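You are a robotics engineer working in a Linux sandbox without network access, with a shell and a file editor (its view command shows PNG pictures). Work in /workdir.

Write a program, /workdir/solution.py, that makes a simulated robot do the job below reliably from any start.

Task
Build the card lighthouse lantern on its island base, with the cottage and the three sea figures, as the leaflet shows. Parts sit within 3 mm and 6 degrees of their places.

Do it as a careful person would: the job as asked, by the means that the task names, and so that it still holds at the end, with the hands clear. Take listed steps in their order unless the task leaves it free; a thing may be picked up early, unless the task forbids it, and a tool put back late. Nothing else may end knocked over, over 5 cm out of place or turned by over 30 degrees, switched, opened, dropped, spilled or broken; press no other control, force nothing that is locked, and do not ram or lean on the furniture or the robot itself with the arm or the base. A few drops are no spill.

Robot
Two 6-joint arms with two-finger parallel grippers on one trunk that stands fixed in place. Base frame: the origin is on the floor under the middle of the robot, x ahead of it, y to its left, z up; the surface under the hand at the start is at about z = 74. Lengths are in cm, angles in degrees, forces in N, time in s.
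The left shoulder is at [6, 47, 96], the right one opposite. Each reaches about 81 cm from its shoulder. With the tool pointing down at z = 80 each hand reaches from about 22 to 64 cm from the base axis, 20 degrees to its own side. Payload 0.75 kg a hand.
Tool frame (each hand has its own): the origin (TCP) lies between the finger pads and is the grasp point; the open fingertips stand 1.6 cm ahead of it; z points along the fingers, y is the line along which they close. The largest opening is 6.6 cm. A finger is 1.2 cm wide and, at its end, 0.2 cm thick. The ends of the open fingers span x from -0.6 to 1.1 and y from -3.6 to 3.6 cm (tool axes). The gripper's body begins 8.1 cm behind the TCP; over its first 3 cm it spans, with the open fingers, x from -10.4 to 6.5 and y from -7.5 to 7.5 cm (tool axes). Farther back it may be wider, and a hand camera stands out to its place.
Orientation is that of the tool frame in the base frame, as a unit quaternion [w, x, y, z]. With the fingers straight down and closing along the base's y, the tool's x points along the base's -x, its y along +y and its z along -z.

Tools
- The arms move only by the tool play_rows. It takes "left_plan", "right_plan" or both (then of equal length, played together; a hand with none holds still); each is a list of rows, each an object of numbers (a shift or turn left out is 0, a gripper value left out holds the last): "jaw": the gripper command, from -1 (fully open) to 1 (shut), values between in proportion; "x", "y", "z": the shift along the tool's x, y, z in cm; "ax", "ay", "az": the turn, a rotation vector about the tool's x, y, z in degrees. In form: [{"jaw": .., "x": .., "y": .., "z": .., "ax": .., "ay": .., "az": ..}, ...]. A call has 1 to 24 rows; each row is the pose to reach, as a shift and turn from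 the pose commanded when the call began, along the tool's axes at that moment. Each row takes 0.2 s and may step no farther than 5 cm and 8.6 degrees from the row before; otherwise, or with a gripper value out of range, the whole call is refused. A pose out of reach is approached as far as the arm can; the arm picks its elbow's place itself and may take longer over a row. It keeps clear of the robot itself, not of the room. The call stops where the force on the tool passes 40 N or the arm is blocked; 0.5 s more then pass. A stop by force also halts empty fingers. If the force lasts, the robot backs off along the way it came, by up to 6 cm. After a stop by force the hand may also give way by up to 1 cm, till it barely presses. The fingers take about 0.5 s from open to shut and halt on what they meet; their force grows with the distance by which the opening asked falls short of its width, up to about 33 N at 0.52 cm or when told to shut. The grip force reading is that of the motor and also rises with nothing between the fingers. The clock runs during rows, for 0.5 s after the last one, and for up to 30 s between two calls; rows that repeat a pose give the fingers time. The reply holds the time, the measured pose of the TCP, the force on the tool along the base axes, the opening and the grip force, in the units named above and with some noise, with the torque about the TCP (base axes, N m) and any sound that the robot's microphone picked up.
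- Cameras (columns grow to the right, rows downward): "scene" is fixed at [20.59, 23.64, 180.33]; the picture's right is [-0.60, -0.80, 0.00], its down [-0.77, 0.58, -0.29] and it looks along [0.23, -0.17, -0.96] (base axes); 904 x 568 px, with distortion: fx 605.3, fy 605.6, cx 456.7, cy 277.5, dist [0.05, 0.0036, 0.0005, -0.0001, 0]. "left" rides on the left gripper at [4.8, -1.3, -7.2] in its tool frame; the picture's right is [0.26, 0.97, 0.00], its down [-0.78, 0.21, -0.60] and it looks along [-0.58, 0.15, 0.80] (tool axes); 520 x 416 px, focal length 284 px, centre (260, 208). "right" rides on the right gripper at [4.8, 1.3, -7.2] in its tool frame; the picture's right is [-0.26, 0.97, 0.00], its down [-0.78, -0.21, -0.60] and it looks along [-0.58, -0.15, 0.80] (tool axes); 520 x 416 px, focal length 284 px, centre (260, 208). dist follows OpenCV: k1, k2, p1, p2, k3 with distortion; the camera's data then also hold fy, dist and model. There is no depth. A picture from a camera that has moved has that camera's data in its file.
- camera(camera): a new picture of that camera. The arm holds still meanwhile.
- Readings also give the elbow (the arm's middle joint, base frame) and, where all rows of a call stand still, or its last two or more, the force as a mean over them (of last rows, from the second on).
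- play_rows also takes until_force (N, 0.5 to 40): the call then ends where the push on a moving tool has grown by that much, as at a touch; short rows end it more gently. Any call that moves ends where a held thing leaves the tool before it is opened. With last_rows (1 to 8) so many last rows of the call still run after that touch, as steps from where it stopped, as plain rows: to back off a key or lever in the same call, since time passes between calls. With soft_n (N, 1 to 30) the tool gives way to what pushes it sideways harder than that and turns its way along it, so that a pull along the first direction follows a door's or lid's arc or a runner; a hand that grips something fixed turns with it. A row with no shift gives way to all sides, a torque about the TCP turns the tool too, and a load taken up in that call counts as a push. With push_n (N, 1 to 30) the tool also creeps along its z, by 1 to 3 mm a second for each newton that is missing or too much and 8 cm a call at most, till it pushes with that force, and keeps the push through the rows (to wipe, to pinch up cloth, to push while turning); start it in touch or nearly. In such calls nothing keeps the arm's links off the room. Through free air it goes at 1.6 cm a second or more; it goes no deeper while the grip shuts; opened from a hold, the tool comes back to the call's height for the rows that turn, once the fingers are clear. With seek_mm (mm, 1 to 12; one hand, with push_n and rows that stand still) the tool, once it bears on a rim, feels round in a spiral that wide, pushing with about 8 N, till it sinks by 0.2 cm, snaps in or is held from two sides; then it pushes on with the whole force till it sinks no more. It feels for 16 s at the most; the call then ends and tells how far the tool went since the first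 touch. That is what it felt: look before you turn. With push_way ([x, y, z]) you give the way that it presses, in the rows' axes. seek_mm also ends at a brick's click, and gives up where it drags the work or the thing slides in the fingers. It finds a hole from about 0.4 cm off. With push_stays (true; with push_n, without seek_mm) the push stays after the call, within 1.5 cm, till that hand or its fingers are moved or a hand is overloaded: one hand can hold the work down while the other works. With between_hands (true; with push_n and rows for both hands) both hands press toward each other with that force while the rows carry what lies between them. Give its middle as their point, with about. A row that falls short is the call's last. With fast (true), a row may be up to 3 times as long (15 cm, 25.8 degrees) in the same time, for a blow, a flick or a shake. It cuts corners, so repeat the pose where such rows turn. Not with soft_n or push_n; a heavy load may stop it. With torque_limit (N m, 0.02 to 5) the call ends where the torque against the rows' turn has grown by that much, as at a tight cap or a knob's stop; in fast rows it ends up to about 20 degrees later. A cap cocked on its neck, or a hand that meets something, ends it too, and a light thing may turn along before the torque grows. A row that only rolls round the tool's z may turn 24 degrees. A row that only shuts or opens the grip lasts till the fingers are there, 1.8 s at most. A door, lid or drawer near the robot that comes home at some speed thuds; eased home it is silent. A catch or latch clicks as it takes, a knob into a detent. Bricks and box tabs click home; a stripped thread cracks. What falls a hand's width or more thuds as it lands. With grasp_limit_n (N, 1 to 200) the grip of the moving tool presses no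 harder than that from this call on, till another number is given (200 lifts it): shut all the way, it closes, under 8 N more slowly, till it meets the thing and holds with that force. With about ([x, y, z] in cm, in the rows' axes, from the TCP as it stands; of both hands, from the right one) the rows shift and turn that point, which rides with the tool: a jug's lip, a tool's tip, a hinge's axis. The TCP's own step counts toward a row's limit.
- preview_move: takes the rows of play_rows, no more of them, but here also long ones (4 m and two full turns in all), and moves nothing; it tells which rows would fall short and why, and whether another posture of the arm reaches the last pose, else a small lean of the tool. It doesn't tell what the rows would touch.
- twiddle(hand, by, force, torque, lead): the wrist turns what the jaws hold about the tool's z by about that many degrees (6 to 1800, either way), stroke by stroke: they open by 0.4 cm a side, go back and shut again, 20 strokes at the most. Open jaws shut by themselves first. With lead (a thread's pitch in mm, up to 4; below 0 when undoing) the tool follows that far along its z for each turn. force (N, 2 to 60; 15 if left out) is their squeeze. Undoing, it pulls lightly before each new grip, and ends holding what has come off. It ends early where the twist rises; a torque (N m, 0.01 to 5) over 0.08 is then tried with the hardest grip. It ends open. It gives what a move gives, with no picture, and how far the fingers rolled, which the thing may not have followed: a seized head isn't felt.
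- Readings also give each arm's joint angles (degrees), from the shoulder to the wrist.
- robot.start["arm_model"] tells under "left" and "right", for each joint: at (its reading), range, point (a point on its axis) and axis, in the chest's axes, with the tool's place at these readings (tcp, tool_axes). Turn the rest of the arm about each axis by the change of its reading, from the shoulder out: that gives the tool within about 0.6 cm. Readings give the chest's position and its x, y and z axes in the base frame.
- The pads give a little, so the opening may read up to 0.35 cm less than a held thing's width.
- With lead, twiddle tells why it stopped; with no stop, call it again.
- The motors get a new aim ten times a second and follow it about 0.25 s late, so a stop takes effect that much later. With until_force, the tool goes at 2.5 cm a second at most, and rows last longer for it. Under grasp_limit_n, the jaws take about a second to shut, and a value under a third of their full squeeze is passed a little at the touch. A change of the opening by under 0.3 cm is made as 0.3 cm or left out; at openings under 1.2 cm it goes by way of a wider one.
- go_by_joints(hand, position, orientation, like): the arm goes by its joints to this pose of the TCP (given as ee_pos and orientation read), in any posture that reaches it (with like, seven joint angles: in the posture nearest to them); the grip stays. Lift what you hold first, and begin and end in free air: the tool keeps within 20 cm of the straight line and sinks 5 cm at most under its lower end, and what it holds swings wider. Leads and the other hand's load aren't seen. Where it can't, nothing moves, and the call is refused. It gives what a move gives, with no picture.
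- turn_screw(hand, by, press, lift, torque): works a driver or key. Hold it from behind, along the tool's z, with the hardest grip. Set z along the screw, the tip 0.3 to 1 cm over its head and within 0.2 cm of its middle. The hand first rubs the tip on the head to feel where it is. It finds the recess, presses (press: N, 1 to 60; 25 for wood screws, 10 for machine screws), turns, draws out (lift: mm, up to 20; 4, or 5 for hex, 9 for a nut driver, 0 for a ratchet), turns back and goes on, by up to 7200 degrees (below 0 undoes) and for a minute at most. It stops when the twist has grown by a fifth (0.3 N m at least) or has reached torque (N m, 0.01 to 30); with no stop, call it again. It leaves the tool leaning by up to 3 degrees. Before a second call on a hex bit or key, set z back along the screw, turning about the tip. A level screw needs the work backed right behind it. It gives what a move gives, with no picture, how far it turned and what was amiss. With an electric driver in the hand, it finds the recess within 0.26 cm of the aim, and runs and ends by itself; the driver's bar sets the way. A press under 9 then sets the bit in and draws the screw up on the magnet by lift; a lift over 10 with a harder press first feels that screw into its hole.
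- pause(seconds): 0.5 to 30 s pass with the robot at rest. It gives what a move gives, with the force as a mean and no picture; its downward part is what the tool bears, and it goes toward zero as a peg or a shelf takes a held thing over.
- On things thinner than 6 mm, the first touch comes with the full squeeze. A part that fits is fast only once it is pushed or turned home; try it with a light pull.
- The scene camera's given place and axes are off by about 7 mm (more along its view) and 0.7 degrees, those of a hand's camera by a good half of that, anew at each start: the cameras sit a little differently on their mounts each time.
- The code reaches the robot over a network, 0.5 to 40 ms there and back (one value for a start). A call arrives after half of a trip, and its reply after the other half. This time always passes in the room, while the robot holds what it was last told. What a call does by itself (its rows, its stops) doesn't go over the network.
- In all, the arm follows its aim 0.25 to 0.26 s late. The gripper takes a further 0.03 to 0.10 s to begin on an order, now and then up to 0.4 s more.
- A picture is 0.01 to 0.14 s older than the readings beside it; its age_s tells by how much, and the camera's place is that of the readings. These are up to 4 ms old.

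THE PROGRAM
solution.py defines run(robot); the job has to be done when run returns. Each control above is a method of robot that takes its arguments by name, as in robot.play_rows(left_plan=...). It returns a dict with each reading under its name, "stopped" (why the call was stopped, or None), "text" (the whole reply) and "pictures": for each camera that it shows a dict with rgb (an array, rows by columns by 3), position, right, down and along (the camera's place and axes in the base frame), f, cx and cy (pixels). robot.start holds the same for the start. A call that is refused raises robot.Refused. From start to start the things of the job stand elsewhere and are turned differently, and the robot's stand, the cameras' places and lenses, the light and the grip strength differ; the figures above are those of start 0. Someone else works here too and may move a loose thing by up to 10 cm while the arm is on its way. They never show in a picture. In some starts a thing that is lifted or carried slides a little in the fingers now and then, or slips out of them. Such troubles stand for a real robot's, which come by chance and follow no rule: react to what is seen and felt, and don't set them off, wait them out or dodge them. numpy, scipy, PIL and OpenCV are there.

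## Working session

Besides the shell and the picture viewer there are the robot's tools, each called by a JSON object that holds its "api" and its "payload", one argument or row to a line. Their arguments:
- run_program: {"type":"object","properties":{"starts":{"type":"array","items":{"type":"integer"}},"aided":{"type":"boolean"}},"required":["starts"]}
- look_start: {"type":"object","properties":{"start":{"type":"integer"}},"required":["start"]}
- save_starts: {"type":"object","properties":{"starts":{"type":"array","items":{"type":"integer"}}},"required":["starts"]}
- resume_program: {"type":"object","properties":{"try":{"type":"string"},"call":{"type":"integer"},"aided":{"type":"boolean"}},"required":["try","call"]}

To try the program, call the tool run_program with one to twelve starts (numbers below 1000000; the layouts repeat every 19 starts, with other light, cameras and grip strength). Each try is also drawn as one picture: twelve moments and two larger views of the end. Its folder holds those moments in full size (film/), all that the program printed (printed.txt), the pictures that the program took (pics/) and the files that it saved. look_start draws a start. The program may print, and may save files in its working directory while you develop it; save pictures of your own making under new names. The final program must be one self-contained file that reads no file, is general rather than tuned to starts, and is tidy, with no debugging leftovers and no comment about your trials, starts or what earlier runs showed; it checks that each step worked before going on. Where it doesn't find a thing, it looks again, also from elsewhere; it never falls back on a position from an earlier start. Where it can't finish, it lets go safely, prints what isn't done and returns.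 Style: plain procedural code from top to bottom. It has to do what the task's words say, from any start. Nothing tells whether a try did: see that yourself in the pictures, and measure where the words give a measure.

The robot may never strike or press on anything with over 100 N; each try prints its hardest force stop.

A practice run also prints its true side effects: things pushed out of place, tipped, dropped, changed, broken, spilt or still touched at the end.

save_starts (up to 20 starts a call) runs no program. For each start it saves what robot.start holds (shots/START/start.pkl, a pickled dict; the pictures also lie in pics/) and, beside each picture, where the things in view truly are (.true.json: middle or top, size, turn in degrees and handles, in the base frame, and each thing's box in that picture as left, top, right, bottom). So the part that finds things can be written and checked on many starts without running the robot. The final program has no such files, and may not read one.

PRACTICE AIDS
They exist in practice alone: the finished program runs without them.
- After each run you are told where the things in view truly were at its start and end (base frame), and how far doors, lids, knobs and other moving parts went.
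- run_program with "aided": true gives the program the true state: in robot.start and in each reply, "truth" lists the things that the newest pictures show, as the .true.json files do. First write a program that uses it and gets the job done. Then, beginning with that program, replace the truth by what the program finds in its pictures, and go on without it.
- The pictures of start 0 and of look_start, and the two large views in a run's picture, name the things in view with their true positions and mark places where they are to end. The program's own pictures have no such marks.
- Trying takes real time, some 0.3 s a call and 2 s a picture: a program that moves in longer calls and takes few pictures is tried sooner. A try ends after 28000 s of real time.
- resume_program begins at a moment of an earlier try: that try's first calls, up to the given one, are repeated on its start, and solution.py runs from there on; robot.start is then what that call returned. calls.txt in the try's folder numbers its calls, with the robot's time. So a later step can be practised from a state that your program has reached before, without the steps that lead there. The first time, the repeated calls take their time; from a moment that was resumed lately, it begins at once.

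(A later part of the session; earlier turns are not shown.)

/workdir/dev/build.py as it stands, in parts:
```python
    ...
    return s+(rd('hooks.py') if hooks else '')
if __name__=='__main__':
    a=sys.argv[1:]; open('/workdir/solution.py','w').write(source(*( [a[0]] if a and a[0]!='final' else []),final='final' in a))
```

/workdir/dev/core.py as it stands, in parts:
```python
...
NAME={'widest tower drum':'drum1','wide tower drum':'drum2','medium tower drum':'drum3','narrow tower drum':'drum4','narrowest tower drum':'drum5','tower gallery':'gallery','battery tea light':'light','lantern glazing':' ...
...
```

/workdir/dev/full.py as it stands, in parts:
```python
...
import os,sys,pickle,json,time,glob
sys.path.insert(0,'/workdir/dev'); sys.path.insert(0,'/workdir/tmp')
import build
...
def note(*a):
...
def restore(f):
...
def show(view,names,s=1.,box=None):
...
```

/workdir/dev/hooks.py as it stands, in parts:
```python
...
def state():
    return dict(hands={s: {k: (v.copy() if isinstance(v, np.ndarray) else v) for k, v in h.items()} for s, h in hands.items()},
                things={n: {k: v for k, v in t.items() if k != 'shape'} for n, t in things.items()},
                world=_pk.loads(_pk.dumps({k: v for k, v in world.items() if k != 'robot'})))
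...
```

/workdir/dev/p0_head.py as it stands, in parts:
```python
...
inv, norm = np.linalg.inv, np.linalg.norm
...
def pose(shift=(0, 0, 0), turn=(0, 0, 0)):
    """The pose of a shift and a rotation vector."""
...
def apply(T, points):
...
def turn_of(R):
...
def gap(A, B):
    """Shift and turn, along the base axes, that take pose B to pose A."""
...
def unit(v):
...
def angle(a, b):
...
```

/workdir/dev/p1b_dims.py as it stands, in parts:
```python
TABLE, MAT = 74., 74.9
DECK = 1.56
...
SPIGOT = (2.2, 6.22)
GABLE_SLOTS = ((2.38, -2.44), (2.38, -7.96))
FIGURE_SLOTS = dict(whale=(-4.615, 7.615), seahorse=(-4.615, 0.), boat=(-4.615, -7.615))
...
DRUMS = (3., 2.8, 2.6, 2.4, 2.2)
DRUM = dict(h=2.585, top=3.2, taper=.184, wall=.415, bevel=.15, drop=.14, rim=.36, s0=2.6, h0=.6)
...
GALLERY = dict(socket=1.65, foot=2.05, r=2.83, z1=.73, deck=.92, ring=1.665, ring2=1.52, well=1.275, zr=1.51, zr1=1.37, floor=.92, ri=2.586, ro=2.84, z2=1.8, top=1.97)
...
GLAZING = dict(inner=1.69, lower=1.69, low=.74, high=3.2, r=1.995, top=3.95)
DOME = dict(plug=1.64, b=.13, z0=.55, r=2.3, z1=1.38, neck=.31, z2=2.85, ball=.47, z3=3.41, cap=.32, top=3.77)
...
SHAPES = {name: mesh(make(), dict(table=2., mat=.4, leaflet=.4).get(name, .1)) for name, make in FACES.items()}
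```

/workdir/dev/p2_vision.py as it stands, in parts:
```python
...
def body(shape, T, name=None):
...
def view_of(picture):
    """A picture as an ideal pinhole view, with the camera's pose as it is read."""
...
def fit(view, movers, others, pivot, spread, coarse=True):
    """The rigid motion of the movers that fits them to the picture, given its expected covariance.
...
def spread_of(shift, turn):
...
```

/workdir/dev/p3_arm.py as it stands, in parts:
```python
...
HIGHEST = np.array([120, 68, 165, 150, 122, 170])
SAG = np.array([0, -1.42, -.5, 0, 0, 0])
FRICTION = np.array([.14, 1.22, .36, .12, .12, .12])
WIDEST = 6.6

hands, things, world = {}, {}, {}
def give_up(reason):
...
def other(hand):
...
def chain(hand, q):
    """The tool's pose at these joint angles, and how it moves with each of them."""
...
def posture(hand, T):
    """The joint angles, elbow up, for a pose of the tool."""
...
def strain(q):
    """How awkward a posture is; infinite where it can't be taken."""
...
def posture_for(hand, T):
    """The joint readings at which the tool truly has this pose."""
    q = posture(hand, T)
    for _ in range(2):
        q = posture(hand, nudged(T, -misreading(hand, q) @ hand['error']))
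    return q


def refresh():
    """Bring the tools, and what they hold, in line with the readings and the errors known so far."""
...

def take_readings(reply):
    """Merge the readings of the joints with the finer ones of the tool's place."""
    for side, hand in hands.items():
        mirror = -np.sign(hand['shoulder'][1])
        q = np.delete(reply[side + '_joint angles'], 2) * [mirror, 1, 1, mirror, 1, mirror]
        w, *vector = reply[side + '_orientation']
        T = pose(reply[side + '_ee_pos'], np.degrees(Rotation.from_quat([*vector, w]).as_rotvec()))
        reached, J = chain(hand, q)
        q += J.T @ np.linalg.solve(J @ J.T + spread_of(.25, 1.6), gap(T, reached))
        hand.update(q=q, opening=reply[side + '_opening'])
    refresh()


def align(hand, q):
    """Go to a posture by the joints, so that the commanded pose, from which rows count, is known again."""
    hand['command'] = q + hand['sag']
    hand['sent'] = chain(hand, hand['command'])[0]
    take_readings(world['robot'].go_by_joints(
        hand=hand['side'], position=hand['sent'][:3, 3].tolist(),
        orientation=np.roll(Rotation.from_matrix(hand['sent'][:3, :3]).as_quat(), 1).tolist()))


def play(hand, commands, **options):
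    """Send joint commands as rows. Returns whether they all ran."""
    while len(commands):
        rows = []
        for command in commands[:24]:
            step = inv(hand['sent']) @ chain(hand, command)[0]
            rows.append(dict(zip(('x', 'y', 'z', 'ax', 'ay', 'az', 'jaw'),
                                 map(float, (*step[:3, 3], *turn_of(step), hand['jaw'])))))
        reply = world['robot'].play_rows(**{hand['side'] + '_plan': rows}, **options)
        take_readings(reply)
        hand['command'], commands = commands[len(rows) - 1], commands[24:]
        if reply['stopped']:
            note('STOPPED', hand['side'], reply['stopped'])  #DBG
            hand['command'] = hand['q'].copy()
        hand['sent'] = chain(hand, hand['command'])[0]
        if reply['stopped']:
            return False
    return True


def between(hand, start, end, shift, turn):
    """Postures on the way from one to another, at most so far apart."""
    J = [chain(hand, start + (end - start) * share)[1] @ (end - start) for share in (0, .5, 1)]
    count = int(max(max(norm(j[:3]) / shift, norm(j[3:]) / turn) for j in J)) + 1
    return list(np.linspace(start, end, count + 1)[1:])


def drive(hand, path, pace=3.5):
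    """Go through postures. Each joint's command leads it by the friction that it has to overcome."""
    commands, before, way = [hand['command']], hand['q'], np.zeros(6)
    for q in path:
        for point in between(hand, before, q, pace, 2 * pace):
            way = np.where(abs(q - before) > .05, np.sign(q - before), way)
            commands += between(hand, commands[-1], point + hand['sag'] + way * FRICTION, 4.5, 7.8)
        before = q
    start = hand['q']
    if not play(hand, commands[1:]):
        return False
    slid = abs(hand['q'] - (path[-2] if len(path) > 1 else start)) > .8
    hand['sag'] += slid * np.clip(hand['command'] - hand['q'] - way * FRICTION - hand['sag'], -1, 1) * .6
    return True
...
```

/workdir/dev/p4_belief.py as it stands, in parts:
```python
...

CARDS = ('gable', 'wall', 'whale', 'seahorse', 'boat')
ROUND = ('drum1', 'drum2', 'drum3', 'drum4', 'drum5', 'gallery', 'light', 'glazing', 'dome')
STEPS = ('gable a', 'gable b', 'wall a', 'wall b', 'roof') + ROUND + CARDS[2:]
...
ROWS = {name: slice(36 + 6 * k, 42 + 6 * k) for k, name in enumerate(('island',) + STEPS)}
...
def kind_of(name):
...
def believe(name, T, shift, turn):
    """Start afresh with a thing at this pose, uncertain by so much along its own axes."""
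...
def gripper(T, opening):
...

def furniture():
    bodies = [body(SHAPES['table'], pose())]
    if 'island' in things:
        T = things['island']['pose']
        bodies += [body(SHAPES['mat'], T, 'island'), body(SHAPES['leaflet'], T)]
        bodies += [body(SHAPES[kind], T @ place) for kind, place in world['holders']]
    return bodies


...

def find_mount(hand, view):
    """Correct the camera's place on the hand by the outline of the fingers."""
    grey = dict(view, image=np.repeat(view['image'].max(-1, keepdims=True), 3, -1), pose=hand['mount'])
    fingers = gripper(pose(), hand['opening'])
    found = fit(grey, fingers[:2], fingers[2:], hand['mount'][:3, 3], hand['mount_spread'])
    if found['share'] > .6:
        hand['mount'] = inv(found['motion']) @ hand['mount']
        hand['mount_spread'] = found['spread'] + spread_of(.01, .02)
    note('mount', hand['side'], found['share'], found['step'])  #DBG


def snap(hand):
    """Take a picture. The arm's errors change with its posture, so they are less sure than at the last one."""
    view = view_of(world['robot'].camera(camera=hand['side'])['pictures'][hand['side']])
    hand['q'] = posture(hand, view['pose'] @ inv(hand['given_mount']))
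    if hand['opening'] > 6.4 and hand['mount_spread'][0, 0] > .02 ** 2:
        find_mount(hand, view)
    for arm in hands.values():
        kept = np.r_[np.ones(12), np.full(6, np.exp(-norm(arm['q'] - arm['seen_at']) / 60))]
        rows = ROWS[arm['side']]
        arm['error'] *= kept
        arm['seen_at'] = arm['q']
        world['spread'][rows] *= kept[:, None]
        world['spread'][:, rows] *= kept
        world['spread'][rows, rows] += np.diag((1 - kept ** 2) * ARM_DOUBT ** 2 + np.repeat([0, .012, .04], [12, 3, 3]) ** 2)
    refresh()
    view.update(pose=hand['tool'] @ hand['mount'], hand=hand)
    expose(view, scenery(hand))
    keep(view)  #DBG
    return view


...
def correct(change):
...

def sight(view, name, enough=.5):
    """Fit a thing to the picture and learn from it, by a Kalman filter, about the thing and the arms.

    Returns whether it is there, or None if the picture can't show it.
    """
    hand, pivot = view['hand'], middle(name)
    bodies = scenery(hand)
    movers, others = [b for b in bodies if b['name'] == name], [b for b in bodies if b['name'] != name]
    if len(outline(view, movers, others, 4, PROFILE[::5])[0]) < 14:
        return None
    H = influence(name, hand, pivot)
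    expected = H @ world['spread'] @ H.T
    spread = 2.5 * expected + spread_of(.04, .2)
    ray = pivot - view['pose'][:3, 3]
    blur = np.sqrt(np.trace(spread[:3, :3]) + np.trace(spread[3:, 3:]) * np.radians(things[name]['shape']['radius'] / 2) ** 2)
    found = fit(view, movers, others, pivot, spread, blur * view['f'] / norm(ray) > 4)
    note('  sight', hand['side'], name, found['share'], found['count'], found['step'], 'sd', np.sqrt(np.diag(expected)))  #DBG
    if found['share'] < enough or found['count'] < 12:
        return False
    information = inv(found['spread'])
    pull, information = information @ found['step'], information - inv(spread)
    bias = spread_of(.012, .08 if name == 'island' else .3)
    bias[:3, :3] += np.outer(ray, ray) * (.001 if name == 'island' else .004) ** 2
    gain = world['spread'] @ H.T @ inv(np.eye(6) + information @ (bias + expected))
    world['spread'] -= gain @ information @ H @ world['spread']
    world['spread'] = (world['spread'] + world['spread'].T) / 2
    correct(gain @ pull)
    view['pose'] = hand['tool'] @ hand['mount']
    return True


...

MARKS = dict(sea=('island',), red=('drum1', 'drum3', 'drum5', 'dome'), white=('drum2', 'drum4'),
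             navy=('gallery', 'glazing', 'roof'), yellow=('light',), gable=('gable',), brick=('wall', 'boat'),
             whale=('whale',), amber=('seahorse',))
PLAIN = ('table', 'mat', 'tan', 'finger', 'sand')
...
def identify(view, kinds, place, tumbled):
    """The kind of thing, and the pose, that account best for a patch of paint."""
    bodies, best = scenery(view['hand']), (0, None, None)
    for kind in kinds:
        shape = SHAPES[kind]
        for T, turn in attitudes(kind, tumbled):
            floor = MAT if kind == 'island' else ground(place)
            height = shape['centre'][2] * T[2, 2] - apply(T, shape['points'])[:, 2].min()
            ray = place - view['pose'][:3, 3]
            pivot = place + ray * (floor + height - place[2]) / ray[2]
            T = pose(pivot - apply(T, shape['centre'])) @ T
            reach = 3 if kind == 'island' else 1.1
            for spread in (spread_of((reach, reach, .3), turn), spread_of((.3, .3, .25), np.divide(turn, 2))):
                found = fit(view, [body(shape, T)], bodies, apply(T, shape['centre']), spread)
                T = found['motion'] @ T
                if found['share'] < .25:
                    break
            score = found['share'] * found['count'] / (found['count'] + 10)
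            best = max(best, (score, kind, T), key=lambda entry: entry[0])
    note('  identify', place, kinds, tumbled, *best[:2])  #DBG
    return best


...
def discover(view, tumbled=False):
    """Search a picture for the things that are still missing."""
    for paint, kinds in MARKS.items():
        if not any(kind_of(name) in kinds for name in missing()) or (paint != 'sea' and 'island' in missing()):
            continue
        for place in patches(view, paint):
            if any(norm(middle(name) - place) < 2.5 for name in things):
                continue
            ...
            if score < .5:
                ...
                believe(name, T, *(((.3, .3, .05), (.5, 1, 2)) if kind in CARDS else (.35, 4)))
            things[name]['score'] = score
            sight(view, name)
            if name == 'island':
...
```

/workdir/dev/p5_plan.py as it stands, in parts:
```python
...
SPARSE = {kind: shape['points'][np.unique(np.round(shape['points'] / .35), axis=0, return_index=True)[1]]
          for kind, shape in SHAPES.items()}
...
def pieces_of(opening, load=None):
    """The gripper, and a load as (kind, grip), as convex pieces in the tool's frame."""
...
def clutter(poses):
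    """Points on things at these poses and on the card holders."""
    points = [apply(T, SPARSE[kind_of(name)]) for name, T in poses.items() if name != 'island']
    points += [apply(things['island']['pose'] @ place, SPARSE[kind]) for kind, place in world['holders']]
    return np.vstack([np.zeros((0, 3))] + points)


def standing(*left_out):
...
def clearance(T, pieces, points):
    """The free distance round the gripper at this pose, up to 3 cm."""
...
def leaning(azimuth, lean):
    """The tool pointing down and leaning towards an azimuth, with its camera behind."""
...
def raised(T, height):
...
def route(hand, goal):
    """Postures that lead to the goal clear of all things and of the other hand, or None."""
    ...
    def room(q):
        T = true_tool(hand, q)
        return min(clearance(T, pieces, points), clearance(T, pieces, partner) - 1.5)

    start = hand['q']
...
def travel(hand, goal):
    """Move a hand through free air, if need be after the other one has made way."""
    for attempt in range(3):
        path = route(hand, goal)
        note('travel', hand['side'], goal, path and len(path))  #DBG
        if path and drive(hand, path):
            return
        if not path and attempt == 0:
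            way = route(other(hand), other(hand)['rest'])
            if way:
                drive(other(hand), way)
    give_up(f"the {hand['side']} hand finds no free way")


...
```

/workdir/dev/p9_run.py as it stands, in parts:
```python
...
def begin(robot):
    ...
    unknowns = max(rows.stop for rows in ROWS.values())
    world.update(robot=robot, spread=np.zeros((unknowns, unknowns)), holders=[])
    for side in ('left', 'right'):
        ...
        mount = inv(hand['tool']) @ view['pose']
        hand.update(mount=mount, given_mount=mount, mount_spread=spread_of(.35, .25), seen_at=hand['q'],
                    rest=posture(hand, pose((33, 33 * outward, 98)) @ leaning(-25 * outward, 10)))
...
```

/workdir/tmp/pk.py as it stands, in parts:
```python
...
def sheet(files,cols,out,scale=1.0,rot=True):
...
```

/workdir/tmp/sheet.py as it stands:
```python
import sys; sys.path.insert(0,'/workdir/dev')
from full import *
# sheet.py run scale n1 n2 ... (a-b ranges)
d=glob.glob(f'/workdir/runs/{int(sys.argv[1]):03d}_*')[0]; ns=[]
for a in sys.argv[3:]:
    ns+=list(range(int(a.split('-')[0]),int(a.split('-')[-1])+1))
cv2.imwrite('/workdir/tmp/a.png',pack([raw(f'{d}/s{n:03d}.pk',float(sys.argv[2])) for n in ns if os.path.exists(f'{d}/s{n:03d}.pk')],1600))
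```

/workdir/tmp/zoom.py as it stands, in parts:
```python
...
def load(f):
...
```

```bash
cd /workdir
python - <<'E'
s=open('dev/p3_arm.py').read()
a=s.index("def take_readings(reply):"); b=s.index("def align(")
s=s[:a]+'''def tuned(hand, q, T):
    """Joint readings, improved by the finer reading of the tool's pose."""
    reached, J = chain(hand, q)
    return q + J.T @ np.linalg.solve(J @ J.T + spread_of(.25, 1.6), gap(T, reached))


def take_readings(reply):
    for side, hand in hands.items():
        mirror = -np.sign(hand['shoulder'][1])
        q = np.delete(reply[side + '_joint angles'], 2) * [mirror, 1, 1, mirror, 1, mirror]
        w, *vector = reply[side + '_orientation']
        T = pose(reply[side + '_ee_pos'], np.degrees(Rotation.from_quat([*vector, w]).as_rotvec()))
        hand.update(q=tuned(hand, q, T), opening=reply[side + '_opening'])
    refresh()


'''+s[b:]
a=s.index("def play(hand")
s=s[:a]+'''def play(hand, commands, **options):
    """Send joint commands as rows."""
    while len(commands):
        rows = []
        for command in commands[:24]:
            step = inv(hand['sent']) @ chain(hand, command)[0]
            rows.append(dict(zip(('x', 'y', 'z', 'ax', 'ay', 'az', 'jaw'),
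                                 map(float, (*step[:3, 3], *turn_of(step), hand['jaw'])))))
        reply = world['robot'].play_rows(**{hand['side'] + '_plan': rows}, **options)
        take_readings(reply)
        hand['command'], commands = commands[len(rows) - 1], commands[24:]
        if reply['stopped']:
            hand.update(command=hand['q'].copy(), aligned=False)
        hand['sent'] = chain(hand, hand['command'])[0]
        if reply['stopped']:
            note('STOPPED', hand['side'], reply['text'])  #DBG
            give_up(f"the {hand['side']} hand was stopped: {reply['stopped']}")


def between(hand, start, end, shift, turn):
    """Postures on the way from one to another, at most so far apart."""
    J = [chain(hand, start + (end - start) * share)[1] @ (end - start) for share in (0, .5, 1)]
    count = int(max(max(norm(j[:3]) / shift, norm(j[3:]) / turn) for j in J)) + 1
    return list(np.linspace(start, end, count + 1)[1:])


def drive(hand, path, pace=3.5):
    """Go through postures. Each joint's command leads it by the friction that it has to overcome."""
    commands, before, way = [hand['command']], hand['q'], np.zeros(6)
    for q in path:
        for point in between(hand, before, q, pace, 2.2 * pace):
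            way = np.where(abs(q - before) > .15, np.sign(q - before), way)
            commands += between(hand, commands[-1], point + hand['sag'] + way * FRICTION, 4.5, 7.9)
        before = q
    play(hand, commands[1:])


def line(hand, T, shift, spacing):
    """The postures along a straight shift of the tool from a pose."""
    shares = np.linspace(0, 1, int(norm(shift) / spacing) + 2)
    return np.array([posture_for(hand, pose(share * shift) @ T) for share in shares])


def steer(hand, T, point, tolerance, way=Z, tries=6):
    """Bring a point of the tool to its place at pose T, and return how far aside it is left.

    Friction makes small corrections jump.  So all joints back off, and come in slowly again with
    the last miss added to their commands.
    """
    for _ in range(tries):
        goal, back = line(hand, T, 2 * way, 3)
        side = np.sign(back - goal + .3 * LEAST)
        back = goal + side * np.maximum(abs(back - goal), LEAST)
        rise = between(hand, hand['command'], back + hand['sag'] + np.sign(back - hand['q']) * FRICTION, 1.2, 3)
        approach = goal + np.outer(np.linspace(1, 0, 10) ** 1.3, back - goal) + hand['sag'] - side * FRICTION
        play(hand, rise + rise[-1:] + between(hand, rise[-1], approach[0], 3, 6) + list(approach[1:]))
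        hand['sag'] = np.clip(hand['sag'] + .7 * (goal - hand['q']), SAG - 2, SAG + 2)
        miss = apply(T, point) - apply(hand['tool'], point)
        aside = norm(np.cross(miss, way))
        note('   steer', miss, hand['sag'])  #DBG
        if aside < tolerance and abs(miss @ way) < .12 + tolerance:
            break
    return aside


def push_on(hand, shift, pace=.2):
    """Carry on in a straight line from where the tool was steered to."""
    path = line(hand, hand['tool'], shift, pace)
    play(hand, list(hand['command'] + path[1:] - path[0]))


def draw_back(hand, shift):
    """Leave a tight place in a straight line."""
    path = line(hand, hand['tool'], shift, .4)
    moving = np.sign(path[-1] - path[0]) * (abs(path[-1] - path[0]) > LEAST)
    commands = np.where(moving, path + hand['sag'] + moving * FRICTION, hand['command'] + path - path[0])
    play(hand, between(hand, hand['command'], commands[0], 3, 6) + list(commands[1:]))


def set_jaws(hand, opening, force=200):
    hand['jaw'] = float(np.clip(1 - 2 * opening / WIDEST, -1, 1))
    play(hand, [hand['command']] * (7 if opening == 0 else 3), grasp_limit_n=force)


'''
s=s.replace("WIDEST = 6.6\n","LEAST = np.array([.35, .6, .7, .7, .7, .7])\nWIDEST = 6.6\n")
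s=s.replace("    hand['command'] = q + hand['sag']\n","    hand.update(command=q + hand['sag'], aligned=True)\n")
s=s.replace("SAG = np.array([0, -1.42, -.5, 0, 0, 0])","SAG = np.array([0, -1.6, -.45, 0, 0, 0])")
open('dev/p3_arm.py','w').write(s)

s=open('dev/p4_belief.py').read()
a=s.index("def furniture():"); b=s.index("def find_mount")
s=s[:a]+'''def holder_of(kind):
    return 'long_holder' if kind == 'wall' else 'holder'


def holders():
    """The card holders as (kind, pose, the card that stands in it)."""
    return [(holder_of(kind_of(name)), thing['pose'], name) for name, thing in things.items() if thing.get('racked')
            ] + world['empty holders']


def furniture():
    bodies = [body(SHAPES['table'], pose())] + [body(SHAPES[kind], T, name) for kind, T, name in holders()]
    if 'island' in things:
        T = things['island']['pose']
        bodies += [body(SHAPES['mat'], T, 'island'), body(SHAPES['leaflet'], T)]
    return bodies


def scenery(hand, tool=None):
    """All that this hand's camera may show."""
    far = other(hand)
    return (list(things.values()) + furniture() + gripper(hand['tool'] if tool is None else tool, hand['opening'])
            + gripper(far['tool'], far['opening']) + [body(SHAPES['palm'], far['tool'])])


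'''+s[b:]
s=s.replace('''    view = view_of(world['robot'].camera(camera=hand['side'])['pictures'][hand['side']])
    hand['q'] = posture(hand, view['pose'] @ inv(hand['given_mount']))
''','''    reply = world['robot'].camera(camera=hand['side'])
    view = view_of(reply['pictures'][hand['side']])
    take_readings(reply)
    note('   posediff', gap(view['pose'] @ inv(hand['given_mount']), chain(hand, hand['q'])[0]))  #DBG
''')
s=s.replace('''    information = inv(found['spread'])
    pull, information = information @ found['step'], information - inv(spread)
    bias = spread_of(.012, .08 if name == 'island' else .3)
    bias[:3, :3] += np.outer(ray, ray) * (.001 if name == 'island' else .004) ** 2
    gain = world['spread'] @ H.T @ inv(np.eye(6) + information @ (bias + expected))
    world['spread'] -= gain @ information @ H @ world['spread']
    world['spread'] = (world['spread'] + world['spread'].T) / 2
    correct(gain @ pull)
    view['pose']''','''    information = inv(found['spread'])
    bias = spread_of(.012, .08 if name == 'island' else .3)
    bias[:3, :3] += np.outer(ray, ray) * (.001 if name == 'island' else .004) ** 2
    learn(H, information - inv(spread), information @ found['step'], bias)
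    view['pose']''')
s=s.replace('''def sight(view, name, enough=.5):
    """Fit a thing to the picture and learn from it, by a Kalman filter, about the thing and the arms.
''','''def learn(H, information, pull, bias):
    """A step of the Kalman filter over all things and both arms, with the measurement in information form."""
    gain = world['spread'] @ H.T @ inv(np.eye(6) + information @ (bias + H @ world['spread'] @ H.T))
    world['spread'] -= gain @ information @ H @ world['spread']
    world['spread'] = (world['spread'] + world['spread'].T) / 2
    correct(gain @ pull)


def pin(name, T, shift, turn):
    """Learn that a thing rests at this pose, give or take so much along its own axes."""
    offset, information = inv(things[name]['pose']) @ T, inv(spread_of(shift, turn))
    learn(np.eye(len(world['spread']))[ROWS[name]], information,
          information @ np.r_[offset[:3, 3], turn_of(offset)], np.zeros((6, 6)))


def sight(view, name, enough=.5):
    """Fit a thing to the picture, and learn from it about the thing and the arms.
''')
s=s.replace('''                found = fit(view, [body(shape, T)], bodies, apply(T, shape['centre']), spread)
''','''                movers = [body(shape, T)] + [body(SHAPES[holder_of(kind)], T)] * (kind in CARDS)
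                found = fit(view, movers, bodies, apply(T, shape['centre']), spread)
''')
s=s.replace("            things[name]['score'] = score\n","            things[name].update(score=score, racked=kind in CARDS)\n")
s=s.replace('''MARKS = dict(sea=('island',), red=('drum1', 'drum3', 'drum5', 'dome'), white=('drum2', 'drum4'),
             navy=('gallery', 'glazing', 'roof'), yellow=('light',), gable=('gable',), brick=('wall', 'boat'),
             whale=('whale',), amber=('seahorse',))''','''MARKS = dict(sea=('island',), navy=('gallery', 'glazing', 'roof'), red=('drum1', 'drum3', 'drum5', 'dome'),
             gable=('gable',), whale=('whale',), amber=('seahorse',), wall=('wall', 'boat'), white=('drum2', 'drum4'),
             yellow=('light',))''')
open('dev/p4_belief.py','w').write(s)

s=open('dev/p5_plan.py').read()
s=s.replace("    points += [apply(things['island']['pose'] @ place, SPARSE[kind]) for kind, place in world['holders']]\n","    points += [apply(T, SPARSE[kind]) for kind, T, _ in holders()]\n")
s=s.replace('''        if path and drive(hand, path):
            return
        if not path and attempt == 0:
            way = route(other(hand), other(hand)['rest'])
            if way:
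                drive(other(hand), way)
''','''        if path:
            return drive(hand, path)
        drive(other(hand), route(other(hand), other(hand)['rest']) or [])
''').replace("    for attempt in range(3):\n        path = route","    for _ in range(2):\n        path = route")
s=s.replace('''        return min(clearance(T, pieces, points), clearance(T, pieces, partner) - 1.5)
''','''        height = apply(T, pieces['points'])[:, 2].min() - MAT
        return min(clearance(T, pieces, points), clearance(T, pieces, partner) - 1.5, height - 4.5)
''')
open('dev/p5_plan.py','w').write(s)
s=open('dev/p9_run.py').read()
s=s.replace("world.update(robot=robot, spread=np.zeros((unknowns, unknowns)), holders=[])","world.update({'robot': robot, 'spread': np.zeros((unknowns, unknowns)), 'empty holders': []})")
s=s.replace("hand.update(mount=mount, given_mount=mount,","hand.update(mount=mount, given_mount=mount, lens=view,")
open('dev/p9_run.py','w').write(s)
E
sed -i "s/for k, v in h.items()} for s, h in hands/for k, v in h.items() if k != 'lens'} for s, h in hands/" dev/hooks.py
cat > dev/p6_grasp.py <<'E'
# ---------------------------------------------------------------- seats and grips

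def seat(spot, z, entry, support='island', yaw=0, clear=0):
    """A part's place on the island, how far above it the part enters, and how far above it is clear of all."""
    return dict(pose=pose((*spot, z), yaw * Z), entry=entry, clear=max(entry, clear) + 2, support=support)


COTTAGE = np.mean(GABLE_SLOTS, axis=0)
LANTERN = DECK + 5 * DRUM['h'] + GALLERY['deck']
SEATS = {
    'gable a': seat(GABLE_SLOTS[0], DECK - 1, 1, yaw=90),
    'gable b': seat(GABLE_SLOTS[1], DECK - 1, 1, yaw=90),
    'wall a': seat(COTTAGE + (2, 0), DECK, 4.5, clear=5),
    'wall b': seat(COTTAGE - (2, 0), DECK, 4.5, clear=5),
    'roof': seat(COTTAGE, DECK + 3.65, .3, clear=2.6),
    **{name: seat(SPIGOT, DECK + k * DRUM['h'], .6, (('island',) + ROUND)[k]) for k, name in enumerate(ROUND[:6])},
    'light': seat(SPIGOT, LANTERN, .6, 'gallery', clear=1.1),
    'glazing': seat(SPIGOT, LANTERN, .6, 'gallery', clear=3),
    'dome': seat(SPIGOT, LANTERN + GLAZING['top'] - DOME['z0'], .55, 'glazing'),
    **{name: seat(spot, DECK - 1, 1) for name, spot in FIGURE_SLOTS.items()}}

# The point of the tool that meets a part, and for each kind its width and the places where it may be met.
CONTACT = np.array([.36, 0, 1.15])
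GRIPS = dict(
    gable=(.2, [(0, 0, 5.3)]), wall=(.2, [(0, y, 3.35) for y in (0, -1.3, 1.3)]), roof=(1.41, [(0, 0, 4.25)]),
    **{name: (2 * radius - .22, [(0, 0, 2.)]) for name, radius in zip(ROUND, DRUMS)},
    gallery=(5.66, [(0, 0, 1.2)]), light=(2.4, [(0, 0, 1.6)]), glazing=(3.99, [(0, 0, 3.85)]),
    dome=(4.6, [(0, 0, 1.35)]), whale=(.2, [(0, 0, 3.5)]), seahorse=(.2, [(0, 0, 4.9)]), boat=(.2, [(0, 0, 4.5)]))


def seat_of(name):
    """Where a part belongs, going by the part that bears it where that is in place."""
    entry = SEATS[name]
    if things[entry['support']].get('seated'):
        T = things[entry['support']]['pose'] @ inv(SEATS[entry['support']]['pose']) @ entry['pose']
        return dict(entry, pose=T)
    return dict(entry, pose=things['island']['pose'] @ entry['pose'])


def spins(kind):
    """The turns about its upright axis that leave a part as it was."""
    count = 24 if kind in ROUND else 1 if kind in FIGURE_SLOTS else 2
    return [pose(turn=360 * k / count * Z) for k in range(count)]


def grips(kind):
    """Poses of the tool on a part, and what speaks against each."""
    azimuths = (0,) if kind in ROUND else (0, 90) if kind == 'roof' else (90, -90) if kind in FIGURE_SLOTS else (90,)
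    leans = np.arange(-175, 180, 10) if kind in ROUND else np.arange(-60, 61, 5)
    return [(pose(place) @ leaning(azimuth, lean) @ pose(-CONTACT), .1 * bool(k) + .4 * (min(abs(lean), 90) / 45) ** 2)
            for k, place in enumerate(GRIPS[kind][1]) for azimuth in azimuths for lean in leans]


def loose_opening(kind):
    return min(GRIPS[kind][0] + 1.2, WIDEST)


def way_out(T):
    """The upward direction in which open fingers leave a part."""
    return unit(Z - T[2, 1] * T[:3, 1])


def awkwardness(hand, T, pieces, points, clear, worst=np.inf):
    """What speaks against the tool coming down to this pose from so far above it."""
    if T[2, 2] > -.35 or abs(T[2, 1]) > .6:
        return np.inf
    cost = strain(posture(hand, T)) + 4 * T[2, 1] ** 2
    if cost < worst:
        above = pose(clear * way_out(T)) @ T
        cost += strain(posture(hand, above)) / 2
    if cost < worst:
        room = min(clearance(T, pieces, points), clearance(above, pieces, points))
        return cost + 2 * max(.9 - room, 0) ** 2 if room > .1 else np.inf
    return np.inf


def best_spin(hand, kind, T, grip, pieces, points, clear):
    """The least awkward of the tool poses that hold a part at pose T in this grip."""
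    best = (np.inf, T @ grip)
    for spin in spins(kind):
        cost = awkwardness(hand, T @ spin @ grip, pieces, points, clear, best[0])
        best = min(best, (cost, T @ spin @ grip), key=lambda entry: entry[0])
    return best


def drops(kind):
    """Heights above its place from which a part may be let go: a wall is guided by the gables."""
    return (0, .7, 1.4) if kind == 'wall' else (0,)


def ratings(kind, T, scene, clear, heights=(0,)):
    """For each hand and grip, how awkward it is to take or leave a part at this pose."""
    pieces, points = pieces_of(loose_opening(kind)), clutter(scene)
    if kind == 'roof':
        points = np.vstack([points, apply(T, SPARSE[kind][SPARSE[kind][:, 2] < 3])])
    return np.array([[min(best_spin(hand, kind, raised(T, h), grip, pieces, points, clear - h)[0] + .2 * h for h in heights)
                      + cost / 2 for grip, cost in grips(kind)] for hand in hands.values()])


def resting_places(name, scene):
    """Free places where a part may be set down, to be taken anew."""
    kind, kit = kind_of(name), things['island']['pose']
    if kind in CARDS:
        free = [figure for figure in FIGURE_SLOTS if kind in FIGURE_SLOTS and figure != kind
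                and all(norm(T[:2, 3] - seat_of(figure)['pose'][:2, 3]) > 2 for T in scene.values() if T is not kit)]
        return [seat_of(figure) for figure in free]
    points, spots = clutter(scene), []
    grid = apply(kit, [(x, y, 0) for x in range(-16, 8, 2) for y in range(-14, 29, 2) if x < -12 or y > 18])
    merit = np.minimum(norm(grid[:, None, :2] - points[::5, :2], axis=-1).min(1, initial=99), 9) - .04 * norm(grid[:, :2] - (38, 4), axis=1)
    for _ in range(3):
        spots.append(grid[merit.argmax()])
        merit[norm(grid - spots[-1], axis=1) < 9] = -9
    if kind == 'roof':
        turns = [pose(turn=yaw * Z) for yaw in range(0, 180, 45)]
    else:
        turns = [pose()] + [pose(turn=yaw * Z) @ pose(turn=90 * Y) for yaw in range(0, 360, 45)] * bool(things[name]['pose'][2, 2] < .5)
    places = []
    for spot in spots:
        for T in turns:
            shift = spot - apply(T, SHAPES[kind]['centre']) * (1, 1, 0) - apply(T, SPARSE[kind])[:, 2].min() * Z
            places.append(dict(pose=pose(shift) @ T, entry=0, clear=3, support='island'))
    return places


def plan(name, scene, early=None):
    """The next move of a part on its way to the seat: cost, hand, grip and the place to leave it.

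    Where no good grip serves both ends, the part goes by way of one or two resting places.  With an
    early scene, it has to go to a resting place now, and on to its seat in the later scene.
    """
    kind, goal = kind_of(name), seat_of(name)
    last = ratings(kind, goal['pose'], scene, goal['clear'], drops(kind))
    first = ratings(kind, things[name]['pose'], early or scene, 4)
    options = [] if early else [((first + last).min(), first + last, goal)]
    if early or options[0][0] > 4:
        places = resting_places(name, {**scene, **(early or {})} if kind in CARDS else early or scene)
        stages = [ratings(kind, place['pose'], scene, place['clear']) for place in places]
        onward = [(stage + last).min() for stage in stages]
        for stage, direct, place in zip(stages, onward, places):
            rest = min(direct, min((stage + second).min() + cost + 2 for second, cost in zip(stages, onward)))
            options.append(((first + stage).min() + rest + 1.5, first + stage, place))
    cost, table, place = min(options, key=lambda option: option[0], default=(np.inf, first, goal))
    side, number = np.unravel_index(table.argmin(), table.shape)
    return cost, list(hands.values())[side], grips(kind)[number][0], place


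def scene_before(name):
    """The bench as it will be when a part's turn comes."""
    before = STEPS[:STEPS.index(name)]
    return {**standing(name), **{done: seat_of(done)['pose'] for done in before}}


E
cat > tmp/g1.py <<'E'
import sys; sys.path.insert(0,'/workdir/dev')
from full import *
from core import NAME
def world_of(s,jitter=0):
    T={}
    for f in glob.glob(f'/workdir/shots/{s}/pics/*.true.json'):
        j=json.load(open(f)); j=j if isinstance(j,list) else j.get('things',j)
        for t in j: T[(NAME.get(t['name'],t['name']),tuple(t['centre']))]=t
    g=min([c for n,c in T if n=='gable'],key=lambda c:c[1]); K=pose((g[0]-8,g[1]+28.5,MAT))
    things.clear(); world.update({'spread':np.zeros((200,200)),'empty holders':[]})
    for side,y in (('left',47),('right',-47)): hands[side]=dict(side=side,shoulder=np.array([6,y,96.]),error=np.zeros(18),load=None,opening=6.6)
    believe('island',K,0,0)
    for n,p in {'gable a':(8,-28.5),'gable b':(8,-19),'wall a':(.5,-28.4),'wall b':(.5,-18.4),'whale':(-7.5,-19),'seahorse':(-7.5,-28.5),'boat':(-15.5,-20)}.items():
        believe(n,K@pose((*p,0)),0,0); things[n]['racked']=True
    for (n,c),t in T.items():
        if n in ROUND or n=='roof':
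            R=pose(turn=(t['yaw']+90)*Z) if n=='roof' else pose(turn=t['yaw']*Z)@pose(turn=90*Y) if t['tilt']>80 else pose(turn=(0 if c[1]<28 and c[0]<45 else 0)*Z)@pose(turn=t['tilt']*(-Y if c[0]<34 else -X))
            believe(n,pose(np.array(c)-apply(R,SHAPES[n]['centre']))@R,0,0)
if __name__=='__main__':
  for s in map(int,sys.argv[1:]):
    world_of(s); out=[]; t0=time.time()
    for n in STEPS:
        c,h,G,pl=plan(n,scene_before(n))
        st=norm(pl['pose']-seat_of(n)['pose'])>.01
        out.append(f"{n.replace(' ','')[:6]}:{h['side'][0].upper()}{angle(-Z,G[:3,2])*np.sign(-G[2,0]):.0f}={c:.1f}{'*' if st else ''}")
    print(s,f'{time.time()-t0:.0f}s',' '.join(out),flush=True)
E
export OMP_NUM_THREADS=1 OPENBLAS_NUM_THREADS=1; (python tmp/g1.py 0 2 4 6 8 10 12 14 16 18 > tmp/o1 2>&1 & python tmp/g1.py 1 3 5 7 9 11 13 15 17 > tmp/o2 2>&1; wait); cat tmp/o1 tmp/o2
```

```text
0 4s gablea:R-50=1.3 gableb:R-35=0.6 walla:R50=3.9 wallb:R30=1.1 roof:R-35=0.7 drum1:L15=0.0 drum2:L15=0.1 drum3:L15=0.2 drum4:L15=0.1 drum5:L25=0.2 galler:L-25=0.1 light:L25=0.7 glazin:L25=0.2 dome:L25=0.2 whale:R-10=2.5* seahor:R-30=0.4 boat:R-10=0.0
2 4s gablea:R-30=0.3 gableb:R-25=0.2 walla:R40=1.4 wallb:R20=0.4 roof:R-30=0.4 drum1:L25=0.1 drum2:L-25=0.2 drum3:L25=0.2 drum4:L25=0.2 drum5:L45=1.6 galler:L-35=0.5 light:L35=1.0 glazin:L35=0.3 dome:L-35=0.4 whale:R-45=2.5 seahor:R-15=0.1 boat:R0=0.0
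4 6s gablea:R-5=0.0 gableb:R0=0.0 walla:R-5=0.0 wallb:R0=0.0 roof:R0=0.0 drum1:L25=0.1 drum2:L25=0.2 drum3:L-25=0.3 drum4:L25=0.2 drum5:R25=0.2 galler:L25=0.5 light:L35=1.0 glazin:L35=0.3 dome:L35=0.4 whale:R-45=2.5 seahor:R10=0.0 boat:R0=0.0
6 6s gablea:R-5=0.0 gableb:R0=0.0 walla:R-5=0.0 wallb:R0=0.0 roof:R0=0.0 drum1:L25=0.1 drum2:L-45=1.2 drum3:L-25=0.2 drum4:L25=0.2 drum5:R25=0.2 galler:L25=0.5 light:L35=0.9 glazin:L35=0.3 dome:R35=0.4 whale:R-45=2.5 seahor:R10=0.0 boat:R0=0.0
8 5s gablea:R50=1.4 gableb:R-35=0.6 walla:R50=3.9 wallb:R30=1.1 roof:R-40=0.8 drum1:L15=0.0 drum2:L15=0.1 drum3:L15=0.1 drum4:L15=0.1 drum5:L25=0.2 galler:L-25=0.3 light:L25=0.7 glazin:L25=0.2 dome:L25=0.2 whale:R-10=2.5* seahor:R-30=0.4 boat:R-10=0.0
10 5s gablea:R-30=0.3 gableb:R-25=0.2 walla:R40=1.4 wallb:R20=0.4 roof:R-25=0.3 drum1:L-25=0.1 drum2:L-25=0.2 drum3:L25=0.2 drum4:L25=0.2 drum5:L-175=inf galler:L-35=0.3 light:L35=0.9 glazin:L35=0.3 dome:L35=0.4 whale:R-45=2.5 seahor:R-15=0.1 boat:R0=0.0
12 5s gablea:R10=0.0 gableb:R5=0.0 walla:R15=0.1 wallb:R0=0.0 roof:R-5=0.1 drum1:L45=1.2 drum2:R25=0.1 drum3:R35=0.5 drum4:L45=0.6 drum5:L-45=0.7 galler:L45=1.0 light:R25=0.9 glazin:L55=1.2 dome:R35=0.3 whale:R-45=2.4 seahor:R10=0.0 boat:R0=0.0
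14 5s gablea:R-30=0.3 gableb:R-25=0.2 walla:R40=1.4 wallb:R20=0.4 roof:R-25=0.3 drum1:L25=0.1 drum2:L25=0.2 drum3:L-25=0.2 drum4:L25=0.2 drum5:L35=0.4 galler:L-35=0.5 light:L35=1.0 glazin:L35=0.3 dome:L35=0.4 whale:R-45=2.5 seahor:R-15=0.1 boat:R0=0.0
16 5s gablea:R-30=0.3 gableb:R-25=0.2 walla:R40=1.4 wallb:R20=0.4 roof:R-25=0.3 drum1:L-25=0.1 drum2:L25=0.1 drum3:L25=0.1 drum4:L25=0.2 drum5:L25=0.3 galler:L-35=0.5 light:L35=0.9 glazin:L35=0.3 dome:L35=0.3 whale:R-45=2.5 seahor:R-15=0.1 boat:R0=0.0
18 5s gablea:R-15=0.1 gableb:R-5=0.0 walla:R15=0.3 wallb:R10=0.0 roof:R-20=0.2 drum1:L15=0.0 drum2:L-15=0.1 drum3:L15=0.0 drum4:L-15=0.1 drum5:L-25=0.2 galler:L-25=0.3 light:L25=0.7 glazin:L25=0.1 dome:L25=0.2 whale:R-45=2.5 seahor:R10=0.0 boat:R0=0.0
1 4s gablea:R-30=0.3 gableb:R-25=0.2 walla:R40=1.4 wallb:R20=0.4 roof:R-25=0.3 drum1:L25=0.3 drum2:L-25=0.2 drum3:L25=0.2 drum4:L25=0.2 drum5:L25=0.3 galler:L-35=0.5 light:L35=1.0 glazin:L35=0.3 dome:L35=0.3 whale:R-45=2.5 seahor:R-15=0.1 boat:R0=0.0
3 4s gablea:R-30=0.3 gableb:R-25=0.2 walla:R40=1.4 wallb:R20=0.4 roof:R-25=0.3 drum1:L25=0.1 drum2:L25=0.2 drum3:L25=0.2 drum4:L25=0.2 drum5:L25=0.2 galler:L-35=0.5 light:R45=1.3 glazin:L-45=1.0 dome:L35=0.3 whale:R-45=2.5 seahor:R-15=0.1 boat:R0=0.0
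5 5s gablea:R-30=0.3 gableb:R-25=0.2 walla:R40=1.4 wallb:R20=0.4 roof:R-25=0.3 drum1:L25=0.1 drum2:L-25=0.2 drum3:L25=0.2 drum4:L25=0.2 drum5:L25=0.3 galler:L-35=0.5 light:L-35=1.0 glazin:L35=0.5 dome:L35=0.4 whale:R-45=2.5 seahor:R-15=0.1 boat:R0=0.0
7 5s gablea:R-30=0.3 gableb:R-25=0.2 walla:R40=1.4 wallb:R20=0.4 roof:R-25=0.3 drum1:L25=0.2 drum2:L-25=0.2 drum3:L45=1.3 drum4:L25=0.2 drum5:L25=0.2 galler:L-35=0.5 light:L35=0.9 glazin:L35=0.3 dome:L35=0.3 whale:R-45=2.5 seahor:R-15=0.1 boat:R0=0.0
9 5s gablea:R-30=0.3 gableb:R-25=0.2 walla:R40=1.4 wallb:R20=0.4 roof:R-25=0.3 drum1:L25=0.2 drum2:L-25=0.2 drum3:L35=0.5 drum4:L25=0.2 drum5:L25=0.3 galler:L-35=0.3 light:L-175=inf glazin:L35=0.3 dome:L35=0.4 whale:R-45=2.5 seahor:R-15=0.1 boat:R0=0.0
11 5s gablea:R-35=0.5 gableb:R-15=0.1 walla:R30=0.7 wallb:R20=0.3 roof:R-25=0.3 drum1:L5=0.0 drum2:L-5=0.0 drum3:L-5=0.0 drum4:L-5=0.0 drum5:L-15=0.1 galler:L-15=0.2 light:L-45=2.8 glazin:L15=0.1 dome:L-15=0.1 whale:L50=2.3 seahor:R-20=0.2 boat:R0=0.0
13 8s gablea:R-30=0.3 gableb:R-25=0.2 walla:R40=1.4 wallb:R20=0.4 roof:R25=0.3 drum1:L25=0.1 drum2:L-25=0.2 drum3:L25=0.2 drum4:L25=0.2 drum5:L25=0.2 galler:L-35=0.3 light:L-105=6.5* glazin:L35=0.3 dome:L35=0.4 whale:R-45=2.5 seahor:R-15=0.1 boat:R0=0.0
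15 5s gablea:R-30=0.3 gableb:R-25=0.2 walla:R40=1.4 wallb:R20=0.4 roof:R-25=0.3 drum1:L25=0.1 drum2:L25=0.2 drum3:L25=0.2 drum4:L25=0.2 drum5:L25=0.3 galler:L-35=0.5 light:L35=1.0 glazin:L35=0.3 dome:L35=0.4 whale:R-45=2.5 seahor:R-15=0.1 boat:R0=0.0
17 5s gablea:R-30=0.3 gableb:R-25=0.2 walla:R40=1.4 wallb:R20=0.4 roof:R-25=0.3 drum1:L25=0.1 drum2:L-25=0.2 drum3:L25=0.2 drum4:L25=0.2 drum5:L25=0.2 galler:L35=0.3 light:L35=1.0 glazin:L-35=0.3 dome:L35=0.3 whale:R-45=2.5 seahor:R-15=0.1 boat:R0=0.0
```

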